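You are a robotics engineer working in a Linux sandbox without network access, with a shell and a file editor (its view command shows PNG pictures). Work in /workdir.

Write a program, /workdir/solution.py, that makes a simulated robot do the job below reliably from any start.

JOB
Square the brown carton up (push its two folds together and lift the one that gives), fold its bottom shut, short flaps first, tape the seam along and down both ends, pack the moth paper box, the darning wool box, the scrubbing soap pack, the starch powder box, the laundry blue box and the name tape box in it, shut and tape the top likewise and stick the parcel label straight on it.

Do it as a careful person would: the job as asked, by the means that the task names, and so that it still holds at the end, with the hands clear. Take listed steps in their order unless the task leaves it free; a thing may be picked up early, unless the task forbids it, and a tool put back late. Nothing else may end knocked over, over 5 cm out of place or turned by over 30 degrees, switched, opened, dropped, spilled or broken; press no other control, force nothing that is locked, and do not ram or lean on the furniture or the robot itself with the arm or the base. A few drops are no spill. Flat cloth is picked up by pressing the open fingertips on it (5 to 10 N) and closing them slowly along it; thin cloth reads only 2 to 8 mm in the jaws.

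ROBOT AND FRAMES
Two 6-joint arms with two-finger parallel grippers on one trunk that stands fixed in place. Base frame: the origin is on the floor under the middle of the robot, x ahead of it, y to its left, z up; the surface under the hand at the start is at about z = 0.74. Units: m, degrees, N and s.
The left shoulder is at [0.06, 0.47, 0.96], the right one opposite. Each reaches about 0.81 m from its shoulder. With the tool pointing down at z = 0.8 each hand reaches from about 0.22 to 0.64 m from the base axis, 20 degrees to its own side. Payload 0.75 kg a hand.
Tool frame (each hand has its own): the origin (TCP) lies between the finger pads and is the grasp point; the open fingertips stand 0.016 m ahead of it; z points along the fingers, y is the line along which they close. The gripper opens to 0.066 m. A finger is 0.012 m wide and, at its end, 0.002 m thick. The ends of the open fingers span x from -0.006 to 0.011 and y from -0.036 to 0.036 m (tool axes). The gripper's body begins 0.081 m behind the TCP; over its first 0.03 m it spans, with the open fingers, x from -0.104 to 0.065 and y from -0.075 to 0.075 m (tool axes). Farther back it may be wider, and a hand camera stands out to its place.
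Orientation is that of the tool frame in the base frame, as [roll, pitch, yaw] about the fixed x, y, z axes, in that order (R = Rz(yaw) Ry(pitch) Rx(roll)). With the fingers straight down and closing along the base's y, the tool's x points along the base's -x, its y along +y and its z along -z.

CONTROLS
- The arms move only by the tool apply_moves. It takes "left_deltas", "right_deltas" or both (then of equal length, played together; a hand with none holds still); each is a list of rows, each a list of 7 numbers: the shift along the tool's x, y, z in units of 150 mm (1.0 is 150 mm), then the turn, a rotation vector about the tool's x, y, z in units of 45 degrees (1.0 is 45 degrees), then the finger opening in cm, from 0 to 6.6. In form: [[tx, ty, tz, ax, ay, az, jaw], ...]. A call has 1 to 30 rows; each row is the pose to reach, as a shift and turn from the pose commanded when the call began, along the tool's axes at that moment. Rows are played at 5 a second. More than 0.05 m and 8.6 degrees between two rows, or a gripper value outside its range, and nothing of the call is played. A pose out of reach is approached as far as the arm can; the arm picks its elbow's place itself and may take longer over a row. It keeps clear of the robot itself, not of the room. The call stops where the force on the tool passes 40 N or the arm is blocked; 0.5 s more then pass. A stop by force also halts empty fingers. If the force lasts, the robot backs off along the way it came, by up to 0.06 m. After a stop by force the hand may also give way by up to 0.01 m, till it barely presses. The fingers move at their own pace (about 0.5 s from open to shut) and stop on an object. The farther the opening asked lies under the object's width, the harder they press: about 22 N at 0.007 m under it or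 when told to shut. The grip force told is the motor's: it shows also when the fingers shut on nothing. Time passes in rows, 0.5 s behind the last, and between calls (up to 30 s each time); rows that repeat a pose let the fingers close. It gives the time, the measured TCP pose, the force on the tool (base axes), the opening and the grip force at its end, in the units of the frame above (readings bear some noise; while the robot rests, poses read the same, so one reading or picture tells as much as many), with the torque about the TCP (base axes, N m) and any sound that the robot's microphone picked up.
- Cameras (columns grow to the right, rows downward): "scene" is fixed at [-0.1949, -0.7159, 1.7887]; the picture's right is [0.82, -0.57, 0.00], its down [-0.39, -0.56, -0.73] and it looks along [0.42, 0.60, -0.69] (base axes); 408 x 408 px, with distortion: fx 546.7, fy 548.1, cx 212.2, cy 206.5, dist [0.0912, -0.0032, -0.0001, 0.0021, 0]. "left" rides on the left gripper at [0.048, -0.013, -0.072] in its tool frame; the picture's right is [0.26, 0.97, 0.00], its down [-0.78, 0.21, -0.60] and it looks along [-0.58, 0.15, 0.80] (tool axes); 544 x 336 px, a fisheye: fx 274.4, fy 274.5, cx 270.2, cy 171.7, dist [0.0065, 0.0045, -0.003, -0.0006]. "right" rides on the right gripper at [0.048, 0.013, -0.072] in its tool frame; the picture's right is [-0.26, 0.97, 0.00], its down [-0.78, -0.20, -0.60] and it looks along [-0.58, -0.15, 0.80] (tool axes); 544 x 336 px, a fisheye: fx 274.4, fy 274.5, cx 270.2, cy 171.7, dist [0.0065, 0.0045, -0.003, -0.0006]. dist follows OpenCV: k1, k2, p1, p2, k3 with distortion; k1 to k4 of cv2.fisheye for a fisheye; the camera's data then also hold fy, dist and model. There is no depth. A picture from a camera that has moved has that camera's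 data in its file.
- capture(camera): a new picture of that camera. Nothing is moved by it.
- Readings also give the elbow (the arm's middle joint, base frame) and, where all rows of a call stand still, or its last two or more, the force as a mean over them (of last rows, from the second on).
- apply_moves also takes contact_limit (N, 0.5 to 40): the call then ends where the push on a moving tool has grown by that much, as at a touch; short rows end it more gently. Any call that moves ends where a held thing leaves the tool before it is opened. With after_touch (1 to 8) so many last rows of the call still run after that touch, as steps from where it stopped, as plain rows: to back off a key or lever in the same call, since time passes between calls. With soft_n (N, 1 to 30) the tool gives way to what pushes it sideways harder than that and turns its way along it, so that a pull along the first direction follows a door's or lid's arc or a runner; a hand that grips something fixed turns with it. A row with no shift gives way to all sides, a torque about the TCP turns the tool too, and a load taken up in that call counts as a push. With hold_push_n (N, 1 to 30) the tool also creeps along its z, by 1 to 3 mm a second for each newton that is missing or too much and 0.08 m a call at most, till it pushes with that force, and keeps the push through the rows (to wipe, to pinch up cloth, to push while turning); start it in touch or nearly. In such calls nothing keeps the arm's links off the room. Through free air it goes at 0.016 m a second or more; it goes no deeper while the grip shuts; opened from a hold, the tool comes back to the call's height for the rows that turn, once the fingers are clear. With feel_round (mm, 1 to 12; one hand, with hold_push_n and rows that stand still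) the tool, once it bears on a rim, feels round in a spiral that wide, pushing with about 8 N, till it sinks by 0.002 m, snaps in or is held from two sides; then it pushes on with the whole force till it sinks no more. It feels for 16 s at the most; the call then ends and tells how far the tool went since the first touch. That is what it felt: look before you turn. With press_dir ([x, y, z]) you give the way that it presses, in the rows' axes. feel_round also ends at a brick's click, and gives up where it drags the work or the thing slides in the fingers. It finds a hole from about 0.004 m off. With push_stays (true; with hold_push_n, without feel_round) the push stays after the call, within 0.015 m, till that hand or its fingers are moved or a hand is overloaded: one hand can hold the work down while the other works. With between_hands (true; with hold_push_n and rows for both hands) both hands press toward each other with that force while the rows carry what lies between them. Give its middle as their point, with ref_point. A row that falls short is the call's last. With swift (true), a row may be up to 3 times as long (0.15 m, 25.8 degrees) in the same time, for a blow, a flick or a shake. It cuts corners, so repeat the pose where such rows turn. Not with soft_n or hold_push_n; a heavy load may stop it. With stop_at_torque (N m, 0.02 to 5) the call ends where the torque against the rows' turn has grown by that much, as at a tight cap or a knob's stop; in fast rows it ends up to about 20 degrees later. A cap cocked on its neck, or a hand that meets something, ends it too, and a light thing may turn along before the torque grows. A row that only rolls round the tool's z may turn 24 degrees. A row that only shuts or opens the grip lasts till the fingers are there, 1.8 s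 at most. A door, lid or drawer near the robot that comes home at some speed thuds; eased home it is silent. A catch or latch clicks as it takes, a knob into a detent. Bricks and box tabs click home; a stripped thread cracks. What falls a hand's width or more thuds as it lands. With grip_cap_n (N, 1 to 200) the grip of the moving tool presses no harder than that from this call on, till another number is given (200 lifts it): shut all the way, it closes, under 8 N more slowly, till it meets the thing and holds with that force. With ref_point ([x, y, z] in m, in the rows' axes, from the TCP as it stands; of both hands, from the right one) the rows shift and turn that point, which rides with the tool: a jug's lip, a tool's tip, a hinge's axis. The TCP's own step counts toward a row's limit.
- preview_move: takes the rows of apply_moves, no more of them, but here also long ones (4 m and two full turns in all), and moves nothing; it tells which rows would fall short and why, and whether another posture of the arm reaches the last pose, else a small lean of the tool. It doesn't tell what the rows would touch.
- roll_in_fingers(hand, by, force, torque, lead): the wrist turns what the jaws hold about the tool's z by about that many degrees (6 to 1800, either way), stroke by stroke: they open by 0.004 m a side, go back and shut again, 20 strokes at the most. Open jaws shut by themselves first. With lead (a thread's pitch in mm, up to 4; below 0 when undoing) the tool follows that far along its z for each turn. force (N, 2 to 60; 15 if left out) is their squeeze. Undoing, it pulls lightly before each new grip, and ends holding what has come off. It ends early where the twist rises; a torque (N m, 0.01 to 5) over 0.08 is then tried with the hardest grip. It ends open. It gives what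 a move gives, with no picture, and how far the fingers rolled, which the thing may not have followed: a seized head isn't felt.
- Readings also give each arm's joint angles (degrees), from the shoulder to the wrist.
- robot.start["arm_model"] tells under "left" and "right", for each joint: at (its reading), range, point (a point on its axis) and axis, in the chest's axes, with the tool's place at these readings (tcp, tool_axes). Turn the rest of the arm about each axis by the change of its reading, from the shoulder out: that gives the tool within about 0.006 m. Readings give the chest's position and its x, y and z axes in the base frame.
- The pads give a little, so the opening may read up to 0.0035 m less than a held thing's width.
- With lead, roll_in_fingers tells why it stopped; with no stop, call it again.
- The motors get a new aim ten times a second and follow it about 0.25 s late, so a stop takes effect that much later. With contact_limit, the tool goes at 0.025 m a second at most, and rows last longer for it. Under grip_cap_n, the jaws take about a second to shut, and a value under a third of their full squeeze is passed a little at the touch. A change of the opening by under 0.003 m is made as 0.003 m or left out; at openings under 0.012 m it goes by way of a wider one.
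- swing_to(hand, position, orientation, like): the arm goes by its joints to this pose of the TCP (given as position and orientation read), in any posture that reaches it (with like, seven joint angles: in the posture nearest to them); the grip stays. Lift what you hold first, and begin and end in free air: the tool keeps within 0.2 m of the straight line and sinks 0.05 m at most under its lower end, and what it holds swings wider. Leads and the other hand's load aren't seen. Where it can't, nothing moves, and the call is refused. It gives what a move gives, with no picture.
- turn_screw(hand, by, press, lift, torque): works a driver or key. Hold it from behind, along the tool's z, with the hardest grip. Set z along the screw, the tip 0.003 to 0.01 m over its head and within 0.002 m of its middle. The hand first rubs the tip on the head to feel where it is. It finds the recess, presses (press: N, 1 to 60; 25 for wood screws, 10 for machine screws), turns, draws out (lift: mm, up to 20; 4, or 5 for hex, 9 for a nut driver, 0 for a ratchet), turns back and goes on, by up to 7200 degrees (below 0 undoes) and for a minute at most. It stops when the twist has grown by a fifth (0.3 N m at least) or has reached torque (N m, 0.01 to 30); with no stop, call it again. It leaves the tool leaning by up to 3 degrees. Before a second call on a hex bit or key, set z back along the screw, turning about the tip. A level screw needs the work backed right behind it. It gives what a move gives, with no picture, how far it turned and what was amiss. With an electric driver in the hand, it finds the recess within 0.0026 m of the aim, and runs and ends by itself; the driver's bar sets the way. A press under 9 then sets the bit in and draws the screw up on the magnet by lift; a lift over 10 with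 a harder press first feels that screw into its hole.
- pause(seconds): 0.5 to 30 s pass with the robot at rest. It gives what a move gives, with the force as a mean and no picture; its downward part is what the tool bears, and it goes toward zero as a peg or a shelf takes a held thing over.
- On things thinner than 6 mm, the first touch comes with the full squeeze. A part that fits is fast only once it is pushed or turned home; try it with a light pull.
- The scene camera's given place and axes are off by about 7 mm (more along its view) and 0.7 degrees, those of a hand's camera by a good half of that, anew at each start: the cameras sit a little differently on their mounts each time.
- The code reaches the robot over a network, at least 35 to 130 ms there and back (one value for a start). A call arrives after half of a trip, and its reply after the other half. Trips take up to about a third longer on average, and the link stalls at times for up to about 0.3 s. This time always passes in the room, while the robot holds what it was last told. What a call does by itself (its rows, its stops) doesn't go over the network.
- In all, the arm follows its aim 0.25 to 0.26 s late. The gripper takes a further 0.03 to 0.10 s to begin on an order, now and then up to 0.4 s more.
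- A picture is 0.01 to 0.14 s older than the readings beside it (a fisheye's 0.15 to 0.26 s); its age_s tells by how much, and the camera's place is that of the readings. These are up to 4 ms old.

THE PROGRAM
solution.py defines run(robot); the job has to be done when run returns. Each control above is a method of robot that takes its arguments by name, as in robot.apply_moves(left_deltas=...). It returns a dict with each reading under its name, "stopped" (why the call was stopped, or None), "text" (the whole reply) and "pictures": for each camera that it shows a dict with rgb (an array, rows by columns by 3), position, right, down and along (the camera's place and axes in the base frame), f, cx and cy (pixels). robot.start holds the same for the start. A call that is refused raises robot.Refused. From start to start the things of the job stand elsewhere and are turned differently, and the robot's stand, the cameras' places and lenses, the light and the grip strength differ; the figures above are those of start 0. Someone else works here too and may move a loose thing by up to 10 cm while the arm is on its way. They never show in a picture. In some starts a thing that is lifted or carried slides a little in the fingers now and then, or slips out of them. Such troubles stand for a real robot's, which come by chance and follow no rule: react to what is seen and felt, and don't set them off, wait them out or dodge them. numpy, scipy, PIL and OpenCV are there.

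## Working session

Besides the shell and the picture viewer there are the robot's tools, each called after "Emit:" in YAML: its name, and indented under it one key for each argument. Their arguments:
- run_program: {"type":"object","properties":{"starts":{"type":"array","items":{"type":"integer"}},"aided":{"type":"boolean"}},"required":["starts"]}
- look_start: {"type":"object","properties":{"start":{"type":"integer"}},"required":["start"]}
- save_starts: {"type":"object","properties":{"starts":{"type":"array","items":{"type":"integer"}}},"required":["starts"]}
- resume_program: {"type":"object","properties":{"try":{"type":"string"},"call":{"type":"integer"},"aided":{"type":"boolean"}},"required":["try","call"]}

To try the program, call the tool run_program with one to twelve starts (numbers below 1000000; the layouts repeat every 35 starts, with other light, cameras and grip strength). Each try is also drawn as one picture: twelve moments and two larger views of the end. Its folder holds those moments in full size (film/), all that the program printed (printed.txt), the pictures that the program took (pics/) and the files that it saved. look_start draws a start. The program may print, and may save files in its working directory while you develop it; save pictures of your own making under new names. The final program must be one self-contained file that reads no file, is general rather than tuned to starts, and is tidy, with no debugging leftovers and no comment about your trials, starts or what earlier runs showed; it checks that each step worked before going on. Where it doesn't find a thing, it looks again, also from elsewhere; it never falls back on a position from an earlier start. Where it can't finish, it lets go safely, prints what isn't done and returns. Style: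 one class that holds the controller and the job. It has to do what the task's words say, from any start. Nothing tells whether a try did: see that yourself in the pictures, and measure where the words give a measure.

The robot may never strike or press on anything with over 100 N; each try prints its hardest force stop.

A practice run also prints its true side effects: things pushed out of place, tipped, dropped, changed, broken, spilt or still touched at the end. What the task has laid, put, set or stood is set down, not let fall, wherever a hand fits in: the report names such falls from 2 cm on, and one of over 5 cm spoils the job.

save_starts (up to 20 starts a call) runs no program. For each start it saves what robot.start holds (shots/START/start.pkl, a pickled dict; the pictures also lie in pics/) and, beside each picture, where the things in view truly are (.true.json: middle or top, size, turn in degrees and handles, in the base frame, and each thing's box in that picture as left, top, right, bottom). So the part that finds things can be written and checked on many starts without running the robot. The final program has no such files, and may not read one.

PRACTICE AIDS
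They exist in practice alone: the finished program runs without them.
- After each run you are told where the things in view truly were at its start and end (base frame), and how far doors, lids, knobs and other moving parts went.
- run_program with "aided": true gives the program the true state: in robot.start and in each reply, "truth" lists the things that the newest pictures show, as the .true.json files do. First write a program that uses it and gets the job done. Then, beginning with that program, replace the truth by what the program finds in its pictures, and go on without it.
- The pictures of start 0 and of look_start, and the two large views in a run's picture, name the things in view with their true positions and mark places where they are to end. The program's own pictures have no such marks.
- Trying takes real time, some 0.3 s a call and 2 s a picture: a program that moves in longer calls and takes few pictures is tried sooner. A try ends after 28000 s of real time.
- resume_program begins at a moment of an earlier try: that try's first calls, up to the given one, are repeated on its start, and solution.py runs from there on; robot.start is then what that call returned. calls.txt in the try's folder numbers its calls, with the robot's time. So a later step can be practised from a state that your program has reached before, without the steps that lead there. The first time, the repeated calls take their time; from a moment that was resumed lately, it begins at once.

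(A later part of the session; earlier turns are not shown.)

```bash
cd /workdir; ls; wc -l src/*.py
```

```text
dev
pics
runs
shots
solution.py
src
start0
tmp
   112 src/00_head.py
   163 src/10_arm.py
   218 src/20_camera.py
   128 src/30_models.py
   146 src/35_poses.py
   255 src/40_control.py
   186 src/50_sight.py
   291 src/60_job.py
   212 src/62_square.py
   176 src/64_seal.py
   172 src/66_pack.py
     4 src/90_run.py
  2063 total
```

```bash
cd /workdir; cat src/00_head.py src/35_poses.py src/40_control.py
```

```text
"""Square up, tape, pack, shut and label a carton with two arms."""
import itertools
import re
from collections import namedtuple
from functools import partial
from types import SimpleNamespace

import cv2
import numpy as np
from scipy.spatial.distance import cdist
from scipy.spatial.transform import Rotation

HANDS = ("left", "right")
OTHER = {"left": "right", "right": "left"}
X, Y, UP = np.eye(3)
ZERO = np.zeros(3)
TABLE, BOARD_TOP = 0.74, 1.07

# A waypoint: TCP position, tool axes, opening (cm) and wanted push (N). None keeps the last value.
Aim = namedtuple("Aim", "p R jaw push", defaults=(None, None, None, None))


class Failed(Exception):
    """A step of the job did not work."""


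# ---------------------------------------------------------------- geometry

def vec(*values):
    return np.array(values, float)


def unit(v):
    return np.asarray(v, float) / np.linalg.norm(v)


def turn(axis, degrees):
    return cv2.Rodrigues(unit(axis) * np.radians(degrees))[0]


def rx(degrees):
    return turn((1, 0, 0), degrees)


def ry(degrees):
    return turn((0, 1, 0), degrees)


def rz(degrees):
    return turn((0, 0, 1), degrees)


def rotvec(R):
    """Rotation vector in degrees."""
    return np.degrees(Rotation.from_matrix(R).as_rotvec())


def from_rotvec(degrees):
    return cv2.Rodrigues(np.radians(np.asarray(degrees, float)))[0]


def axes(z, y):
    """Tool axes with the fingers along z, closing as nearly as possible along y."""
    z = unit(z)
    y = unit(y - z * np.dot(y, z))
    return np.column_stack([np.cross(y, z), y, z])


def sind(degrees):
    return np.sin(np.radians(degrees))


def cosd(degrees):
    return np.cos(np.radians(degrees))


def wrap(degrees, period=360):
    return (degrees + period / 2) % period - period / 2


def heading(v):
    return np.degrees(np.arctan2(v[1], v[0]))


def aim(point, R, offset, jaw=None, push=None):
    """The waypoint that puts the tool's point `offset` at `point`."""
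    return Aim(point - R @ np.asarray(offset, float), R, jaw, push)


def placed(path, x, y, yaw):
    """Waypoints given in the frame of a thing that stands on the table, in the base frame."""
    if not isinstance(path, Aim):
        return [placed(point, x, y, yaw) for point in path]
    R = rz(yaw)
    return Aim(R @ path.p + (x, y, TABLE), R @ path.R, path.jaw, R @ (ZERO if path.push is None else path.push))


def raised(point, height, jaw=None):
    return point._replace(p=point.p + height * UP, jaw=point.jaw if jaw is None else jaw)


def pair(stages):
    """The two hands' paths from stages that hold a waypoint for each."""
    return [list(path) for path in zip(*stages)]


def leaning(degrees):
    """Tool axes with the fingers down and toward +x, the hand's camera on the +x side."""
    return axes(vec(sind(degrees), 0, -cosd(degrees)), -Y)


DOWN = axes(-UP, Y)


# ---------------------------------------------------------------- the hands' poses at the things
# All are in the frame of the thing: on the table under its middle, x along its length. Those at the carton
# are for the left hand at its -x end; turned by 180 degrees they serve the right hand.

def fold_aims(yaw, left, right, leans=(0, 0), push=ZERO):
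    """The shut fingertips at these points of the base frame, at the two folds of the flat carton."""
    return (aim(left, rz(yaw) @ leaning(18 + leans[0]) @ rz(180), TIP_EDGE, 0, 0.85 * push),
            aim(right, rz(yaw + 180) @ leaning(22 + leans[1]) @ rz(180), TIP_EDGE, 0, -push))


def fork_aim(wall, force):
    """The right hand's open fingers astride the right fold; the frame lies at the left fold."""
    lean, jaw = np.interp(wall, (90, 135), (38, 24)), 0.03
    corner = vec(LONG + 2 * CARD * sind(wall) + SHORT * cosd(wall), 0, 2 * CARD + SHORT * sind(wall))
    tips = corner - jaw / 2 * vec(cosd(lean) + 2 * sind(lean) / np.tan(np.radians(max(wall, 90 - lean))), 0, sind(lean))
    push = vec(np.interp(wall, (60, 90), (4, 2)), 0, np.interp(wall, (60, 90), (1.5, 8)))
    return aim(tips, rz(180) @ leaning(lean) @ rz(-90), TIP, 100 * jaw, -force * push)


def squeeze_aim(hand, attitude, roll, hold, height, gap=0.0, force=0.0):
    """Open fingers on a short wall; `hold` is their place on it in the carton's axes."""
    side = rz(180 * HANDS.index(hand))
    tilt = np.interp(attitude, (INVERTED, LYING, UPRIGHT), (10, 0, 17))
    point = rx(attitude) @ hold + height * UP - side @ X * (LONG / 2 + CARD + gap)
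    return aim(point, rx(attitude + roll) @ side @ ry(tilt) @ axes(X, Y), TIP, 4.5, side @ X * force)


def short_flap_aim(hinge, angle, radius=0.06, force=0.0):
    """The shut fingertips on the outside of a short flap."""
    outside = vec(-cosd(angle), 0, sind(angle))
    point = vec(0.0015 - LONG / 2, 0, hinge) + radius * vec(sind(angle), 0, cosd(angle)) + 0.004 * outside
    return aim(point, leaning(np.interp(angle, (120, 150), (20, 3))), TIP, 0, -outside * force)


def holding_aim(hinge, angle, force=0.0):
    """The same beside the seam, with the hand beyond the carton's end, where a long flap can pass it."""
    point = short_flap_aim(hinge, angle, 0.045, force)
    return aim(point.p + point.R @ TIP + 0.035 * Y, leaning(55), TIP, 0, point.push)


def long_flap_aim(hinge, angle, side, force=0.0, gap=0.0, skew=0.0):
    """The shut fingers on the far long flap, outside it (side 1) or inside (-1).

    Their flank bears on its edge while it is steep, their tips on its face after that. Where it leans
    outward, the hand is skewed to reach round it."""
    along, face = vec(0, -sind(angle), cosd(angle)), side * vec(0, cosd(angle), sind(angle))
    twist = rz(np.interp(angle, (-30, 0), (skew, 0)))
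    on_edge = FLAP * along + twist @ (0.02 * (X - UP)) + side * (0.016 + gap) * Y
    on_face = 0.06 * along + 0.003 * face
    point = vec(0, SHORT / 2 - 0.0015, hinge) + on_edge + np.clip((side * angle - 35) / 45, 0, 1) * (on_face - on_edge)
    return aim(point, twist @ leaning(45), TIP, 0, -force * vec(0, 0.6 * face[1], max(face[2], 0.3)))


def couple_aims(azimuth, distance, lever, height):
    """Two fingertips on opposite walls, off their middles; the left one's wall faces `azimuth`."""
    point = rz(azimuth) @ vec(distance, lever, 0)
    return [aim(side * point + height * UP, axes(vec(0, -side, -1), side * X), TIP, 0) for side in (1, -1)]


# Held by its handle, the gun sinks nose down till the handle lies on the camera's housing.
GUN_GRIP, GUN_DROOP = Aim(vec(-0.055, -0.0175, 0.026), DOWN, 5.0), 41
GUN_IN_TOOL = ry(GUN_DROOP) @ DOWN
GUN_ROLLER = vec(0.146, -0.051, 0.026)


def in_fingers(points, seat):
    """Points of the held gun in the tool frame; `seat` is how far it has swung and slid along and across."""
    return (points - GUN_GRIP.p + (seat[1], 0, seat[2])) @ (ry(seat[0]) @ GUN_IN_TOOL).T


def roller_aim(point, slope, seat, push=ZERO):
    """The gun's roller at a point; it travels toward -x, the handle `slope` degrees up from there."""
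    nose, flank = vec(cosd(slope), 0, -sind(slope)), vec(sind(slope), 0, cosd(slope))
    return aim(point, np.column_stack([nose, flank, np.cross(nose, flank)]) @ GUN_IN_TOOL.T, in_fingers(GUN_ROLLER, seat), 0, push)


def gun_way_down(pose):
    """The gun's nose is set down first, and its handle is lowered about it."""
    arc = [Aim(GUN_GRIP.p + 0.2 * vec(1 - cosd(angle), 0, sind(angle)), DOWN, 0) for angle in (GUN_DROOP, 30, 20, 10, 0)]
    return placed([raised(arc[0], 0.07), raised(arc[0], 0.02), *arc], *pose)


def gun_way_up(end, along, lean, flip):
    """The way to a grip near the free end of the gun's handle, and on till the gun hangs from it."""
    R, level = rz(heading(along)) @ ry(-lean) @ DOWN @ rz(flip), unit(along * (1, 1, 0))
    point = np.maximum(end + 0.02 * along + 0.003 * UP, (-1, -1, TABLE + 0.023))
    return [Aim(point + ahead * level + up * UP, R, jaw)
            for ahead, up, jaw in ((0, 0.11, 6), (0, 0.04, 6), (0, 0, 6), (0.05, 0.17, 0), (0.18, 0.33, 0))]


def gun_way_over(flip, pose):
    """The hanging gun's nose is set down, and is dragged a little while the handle is lowered."""
    arc = [Aim(vec(0.19 - 0.325 * cosd(angle), -0.0175, 0.287 * sind(angle) + 0.026 * cosd(angle)), ry(-30) @ DOWN @ rz(flip), 0)
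           for angle in (82, 70, 55, 40, 25, 12, 0)]
    return placed([raised(arc[0], 0.05), *arc], *pose)


def item_grip(block, lean, offset=0.0, flip=0):
    """Fingers across an item, `offset` along it and leaning toward its -x end, or the other way round."""
    depth = min(0.02, block.top - TABLE - 0.009)
    point = aim(vec(offset, 0, block.top - TABLE - depth), ry(-lean) @ DOWN, TIP)
    return Aim(rz(flip) @ point.p, rz(flip) @ point.R, min(6.6, 100 * block.size[1] + 2.2))


def rake_way(block, hand, face, lean, hook, pull):
    """The shut fingertips hook behind one face of an item, or else press on its top, and pull it."""
    out, top = rz(block.yaw + face) @ X, vec(*block.centre[:2], block.top)
    behind = hook * (block.size[face % 180 > 0] / 2 + 0.008 + 0.009 * np.tan(np.radians(lean + 13)))
    bearing = rz(heading(top - SHOULDER[hand]))
    return [aim(top + along * out + up * UP, bearing @ leaning(lean - less) @ rz(180), TIP, 0) for along, up, less in (
        (0, 0.08, 0), (behind, 0.02, 0), (behind, -0.009 * hook, 0),
        (behind - 0.008 - pull, -0.009 * hook, 200 * pull), (behind - pull, 0.07, 200 * pull))]


def label_way_off(skew, pitch, roll):
    """Fingers above and below the label's free end, at its middle or, skewed, at a corner, and the way off the feeder."""
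    pinch = aim(vec(-0.045, -0.0006 * skew, FEEDER_TOP), rz(skew) @ ry(pitch) @ axes(X, roll * UP), TIP, 2.4 / cosd(pitch - 20))
    return [pinch._replace(p=pinch.p + by) for by in (-0.035 * rz(skew) @ X, ZERO, vec(-0.03, 0, 0.01), vec(-0.03, 0, 0.08))]


def label_way_down(skew, roll):
    """The label's hanging end meets the carton's top first, and the rest is lowered about it."""
    R = ry(22 + abs(skew) / 5) @ rz(skew) @ axes(X, roll * UP)
    return [aim(vec(0.057 - 0.102 * cosd(angle), -0.0006 * skew, SHUT_HEIGHT + 0.102 * sind(angle) + up), R, TIP, 0)
            for angle, up in ((36, 0.04), (36, 0.005), (30, 0), (20, 0), (10, 0), (4, 0))]


# The items' places in the carton, in the order of the job: how far from its right end, across it, and above its floor.
# They leave the left end free, so that the short flap there can be bent far down.
SLOTS = dict(zip(ITEMS, ((0, -0.04, 0), (0, 0.04, 0), (0, 0.043, 0.03), (0, -0.043, 0.024), (0.088, 0.04, 0), (0.09, -0.04, 0))))


def packing_grip(hand, name, block, flip):
    """The grip that keeps a hand clear of the carton's ends and of the items in it."""
    if SLOTS[name][0] and hand == "right":
        grip = item_grip(block, 2, 0, flip)
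        return grip._replace(R=grip.R @ rz(180))
    return item_grip(block, *((8, 0) if SLOTS[name][0] else (24, -0.02) if hand == "left" else (2, 0.028)), flip)


def way_in(grip, pose):
    """The way to a grip, from where the hand's camera sees the thing."""
    back = 0.02 * grip.R[:, 0] - 0.09 * grip.R[:, 2]
    return placed([grip._replace(p=grip.p + (*back[:2], 0.09)), raised(grip, 0.035), grip], *pose)


class Packer:
    """The controller of both arms and the steps of the job."""

    def __init__(self, robot):
        self.robot = robot
        self.now = robot.start
        self.arm = {hand: SimpleNamespace(jaw=6.6, load=None, held=NOTHING, thing=None, put_back=None, fault=np.zeros(12))
                    for hand in HANDS}
        self.blocks = {"table": Block(vec(0.6, 0), 0, (3, 3), TABLE + 0.08),
                       "stand": Block(vec(-0.2, 0), 0, (0.74, 1.4), TABLE + 0.09),
                       "board": Block(vec(0.85, 0), 0, (0.4, 1.0), BOARD_TOP)}
        self.carton = SimpleNamespace(pose=None, attitude=LYING, wall=2.0, flaps=np.zeros((2, 4)), seen=np.zeros((2, 4)))
        self.free = self.bench = self.gun_home = self.gun_place = None
        self.cameras, self.heard, self.stranded = {}, [], set()
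        for hand in HANDS:
            self.rest(hand)
            if hand in self.now.get("pictures", {}):
                view = view_of(hand, self.reading(hand), self.now["pictures"][hand])
                self.cameras[hand] = view.eye, view.mount

    # ------------------------------------------------------------ motion

    def call(self, name, **arguments):
        reply = getattr(self.robot, name)(**arguments)
        if "left_position" in reply:
            self.now = reply
        self.heard += re.findall(r"heard: (.*)", reply["text"])
        return reply

    def reading(self, hand):
        """The joint angles as they read; the tool's pose tells them more finely."""
        q = np.delete(vec(*self.now[hand + "_joint angles"]), 2)
        R = Rotation.from_euler("xyz", self.now[hand + "_orientation"], degrees=True).as_matrix()
        return nearest(hand, q, vec(*self.now[hand + "_position"]), R) if abs(q[4]) > 8 else q

    def joints(self, hand):
        return self.reading(hand) + self.arm[hand].fault[:6]

    def pose(self, hand):
        return forward(hand, self.joints(hand))

    def point(self, hand, offset):
        p, R = self.pose(hand)
        return p + R @ np.asarray(offset, float)

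    def width(self, hand):
        return self.now[hand + "_width"]

    def rest(self, hand):
        """Take the place where the arm has come to rest as its goal."""
        arm = self.arm[hand]
        arm.p, arm.R = self.pose(hand)
        arm.q, arm.push, arm.way, arm.trim = self.joints(hand), ZERO, np.zeros(6), np.zeros(6)
        arm.command = self.lead(hand, arm.q, arm.way, arm.push)

    def lead(self, hand, q, way, push):
        """The pose to command so that the soft joints come to rest at q and press with `push`."""
        arm = self.arm[hand]
        give = sag(hand, q)
        if arm.load is not None:
            give = give + yielding(hand, q, -UP * arm.load[0], arm.load[1])
        friction, pressing = JOINT_FRICTION + FRICTION_PER_SAG * np.abs(give), yielding(hand, q, push)
        if push.any():  # an arm that lags farther behind its command counts as blocked
            pressing *= min(1, 0.05 / np.linalg.norm(forward(hand, q + pressing)[0] - forward(hand, q)[0]))
        return forward(hand, q - arm.fault[:6] - give + way * friction + pressing + arm.trim)

    def play(self, tracks, **options):
        """Play rows of (joint angles, opening, push) for one or both hands; tells why they were stopped."""
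        commands, origins = {hand: [] for hand in tracks}, []
        for index, rows in enumerate(zip(*tracks.values())):
            last = {hand: (commands[hand] or [self.arm[hand].command])[-1] for hand in tracks}
            goal = {}
            for hand, (q, jaw, push) in zip(tracks, rows):
                arm = self.arm[hand]
                arm.way = np.clip(arm.way + np.clip(2 * (q - arm.q) / 0.3, -2, 2), -1, 1)
                arm.q, arm.jaw, arm.push = q, jaw, push
                goal[hand] = self.lead(hand, q, arm.way, push)
            spin = {hand: rotvec(last[hand][1].T @ goal[hand][1]) for hand in tracks}
            count = max(1 + int(max(np.linalg.norm(goal[hand][0] - last[hand][0]) / 0.049,
                                    np.linalg.norm(spin[hand]) / 8.4)) for hand in tracks)
            origins += [index] * count
            for hand in tracks:
                p, R = last[hand][:2]
                commands[hand] += [(p + t * (goal[hand][0] - p), R @ from_rotvec(t * spin[hand]), self.arm[hand].jaw)
                                   for t in np.arange(1, count + 1) / count]
        for first in range(0, len(origins), 30):
            rows = {}
            for hand in tracks:
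                arm, part = self.arm[hand], commands[hand][first:first + 30]
                p, R = arm.command
                rows[hand + "_deltas"] = [[*map(float, R.T @ (there - p) / 0.15),
                                           *map(float, rotvec(R.T @ turned) / 45), float(jaw)]
                                          for there, turned, jaw in part]
                arm.command = part[-1][:2]
                arm.p, arm.R = forward(hand, arm.q)
            reply = self.call("apply_moves", **rows, **options)
            stopped = reply["stopped"] or next((note for note in ("out of reach", "now the measured") if note in reply["text"]), None)
            if stopped:
                done = origins[first + int(re.search(r"row (\d+)", reply["text"] + " row 1")[1]) - 1]
                return self.resume({hand: track[max(done, 1):] for hand, track in tracks.items()}, stopped, options)
        return None

    def check_hold(self, hand):
        if self.arm[hand].thing and self.width(hand) < 0.012:
            raise Failed(f"the {self.arm[hand].thing} slipped out")

    def resume(self, tracks, stopped, options):
        """A stop halts both arms. The rest of the rows is played if empty fingers only lost touch with a thing."""
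        halted = tracks if stopped == "out of reach" else HANDS
        goals = {hand: (arm.q, arm.jaw, arm.push) for hand, arm in self.arm.items() if hand in halted and hand not in tracks}
        for hand in halted:
            self.rest(hand)
            self.check_hold(hand)
        for hand, goal in goals.items():
            if goal[2].any():
                self.play({hand: [goal]})
        if "held thing" in stopped and not any(len(arm.held) for arm in self.arm.values()):
            return self.play(tracks, **options)
        if "passed its limit" in stopped:
            raise Failed("a hand ran into something")
        return stopped

    def move(self, left=None, right=None, step=0.03, swivel=5.5, **options):
        """Move one or both hands in straight lines through a waypoint each, or through lists of equal length."""
        paths = {hand: [path] if isinstance(path, Aim) else path
                 for hand, path in zip(HANDS, (left, right)) if path is not None}
        tracks = {hand: [] for hand in paths}
        last = {hand: Aim(arm.p, arm.R, arm.jaw, arm.push) for hand, arm in self.arm.items() if hand in paths}
        for aims in zip(*paths.values()):
            goal = {hand: Aim(*(old if new is None else new for old, new in zip(last[hand], target)))
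                    for hand, target in zip(paths, aims)}
            spin = {hand: rotvec(last[hand].R.T @ goal[hand].R) for hand in paths}
            count = max(1, *(int(np.ceil(max(np.linalg.norm(goal[hand].p - last[hand].p) / step,
                                             np.linalg.norm(spin[hand]) / swivel,
                                             np.linalg.norm(goal[hand].push - last[hand].push) / 3) - 1e-6))
                             for hand in paths))
            for hand, track in tracks.items():
                a, b = last[hand], goal[hand]
                for t in np.arange(1, count + 1) / count:
                    q = nearest(hand, track[-1][0] if track else self.arm[hand].q,
                                a.p + t * (b.p - a.p), a.R @ from_rotvec(t * spin[hand]))
                    track.append((q, b.jaw, a.push + t * (b.push - a.push)))
            last = goal
        return self.play(tracks, **options)

    def go(self, hand, path, **options):
        return self.move(**{hand: path}, **options)

    def shift(self, hand, by, jaw=None, push=None, **options):
        return self.go(hand, Aim(self.arm[hand].p + by, None, jaw, push), **options)

    def room(self, hand, q):
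        """How far an arm and what it holds stay from the other arm, from its own shoulder and from each block."""
        arm, other = self.arm[hand], self.arm[OTHER[hand]]
        points, others = body(hand, q, arm.jaw, arm.held), body(OTHER[hand], other.q, other.jaw, other.held)
        return np.append(cdist(points, others).min() - 0.04, clearances(hand, points, self.blocks.values()))

    def route(self, hand, goal):
        """What a way through free air lacks in room, and its corners in joint angles."""
        arm, ways = self.arm[hand], []

        def bent(q, like):
            return vec(*q[:4], arm.fault[4] + np.copysign(20.5, like[4]), q[5])

        starts = [arm.q] if abs(arm.q[4]) > 12 else [bent(arm.q, goal), bent(arm.q, -goal)]
        start = max(starts, key=lambda q: min(0.03, *self.room(hand, q)))
        for lifts in itertools.product((0, 12, 25, 40), repeat=2):
            first, last = (q - vec(0, np.clip(q[1] + 95, 0, lift), 0, 0, 0, 0) for q, lift in zip((start, goal), lifts))
            if start[4] * goal[4] > 0:
                ways.append([start, first, last, goal])
            for station in (first[:3], last[:3], READY):
                before, after = (np.concatenate([station, q[3:]]) for q in (start, goal))
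                if start[4] * goal[4] > 0:
                    ways.append([start, first, before, after, last, goal])
                    continue
                for q in (before, after):  # the wrist is stretched in a step of its own
                    ways.append([start, first, before, bent(q, start), bent(q, goal), after, last, goal])
        wanted = np.minimum(0.03, np.minimum(self.room(hand, start), self.room(hand, goal)) - 0.004)
        best = np.inf, None
        for way in sorted(ways, key=lambda way: sweep(np.diff(way, axis=0)).sum()):
            lack = 0
            for q in (q for a, b in zip(way, way[1:]) for q in np.linspace(a, b, 2 + int(sweep(b - a) / 4))[1:]):
                lack = max(lack, (wanted - self.room(hand, q)).max())
                if lack >= best[0]:
                    break
            best = min(best, (lack, [arm.q, *way]), key=lambda pair: pair[0])
            if lack <= 0:
                break
        return best

    def travel(self, left=None, right=None):
        """Go through free air to given joint angles or to the start of a path. An idle hand makes way."""
        for hand, target in zip(HANDS, (left, right)):
            if target is None:
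                continue
            arm, other = self.arm[hand], self.arm[OTHER[hand]]
            if not isinstance(target, np.ndarray):
                arm.jaw = arm.jaw if target[0].jaw is None else target[0].jaw
                easy, target = posture(hand, target)
                if easy < -0.7:
                    raise Failed(f"the {hand} hand does not reach")
            idle = not other.push.any() and not len(other.held) and (hand == "left" or left is None)
            lack, way = self.route(hand, target)
            if idle and target is not ASIDE and (lack > 0.01 or self.room(hand, target)[0] < 0.03):
                self.withdraw(OTHER[hand])
                way = self.route(hand, target)[1]
            stopped = self.follow(hand, way)
            for _ in range(2):
                if stopped == "out of reach":
                    stopped = self.follow(hand, self.route(hand, target)[1])
            if stopped:
                raise Failed(f"the {hand} arm was held up on its way: {stopped}")

    def follow(self, hand, way):
        """Go straight from corner to corner in joint angles; no row falls where the wrist is stretched."""
        arm, track = self.arm[hand], []
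        for a, b in zip(way, way[1:]):
            poses = [forward(hand, q) for q in np.linspace(a, b, 13)]
            pace = max(max(np.linalg.norm(end[0] - begin[0]) / 0.044, np.linalg.norm(rotvec(begin[1].T @ end[1])) / 7.5)
                       for begin, end in zip(poses, poses[1:]))
            count = int(np.ceil(max(12 * pace, np.abs(b - a).max() / 8) - 1e-6))
            track += list(np.linspace(a, b, 1 + (5 if a[4] * b[4] < 0 else count)))[1:]
        arm.trim = np.zeros(6)
        stopped = self.play({hand: [(q, arm.jaw, ZERO) for q in track + [way[-1]] * 2]})
        arm.command = self.lead(hand, self.joints(hand), arm.way, ZERO)
        return stopped

    def withdraw(self, hand):
        if sweep(self.arm[hand].q - ASIDE) > 5:
            self.travel(**{hand: ASIDE})

    def settle(self, *hands, tolerance=0.0012, tries=2):
        """Take out what the joints lack of their goal."""
        for _ in range(tries):
            tracks = {}
            for hand in hands:
                arm = self.arm[hand]
                if np.linalg.norm(arm.p - self.pose(hand)[0]) > tolerance:
                    lack = arm.q - self.joints(hand)
                    lack[np.abs(lack) < 0.08] = 0
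                    arm.way = np.clip(arm.way + SLACK * np.sign(lack), -1, 1)
                    arm.trim = np.clip(arm.trim + 0.8 * lack, -3, 3)
                    tracks[hand] = [(arm.q, arm.jaw, arm.push)] * 2
            if not tracks:
                return
            self.play(tracks)

    def grip(self, hand, jaw, rows=4, **options):
        return self.go(hand, [Aim(jaw=jaw)] * rows, **options)

    def touch(self, hand, by, limit=5):
        """Move until the tool meets something; tells whether it did."""
        return bool(self.shift(hand, by, step=0.004, contact_limit=limit))
```

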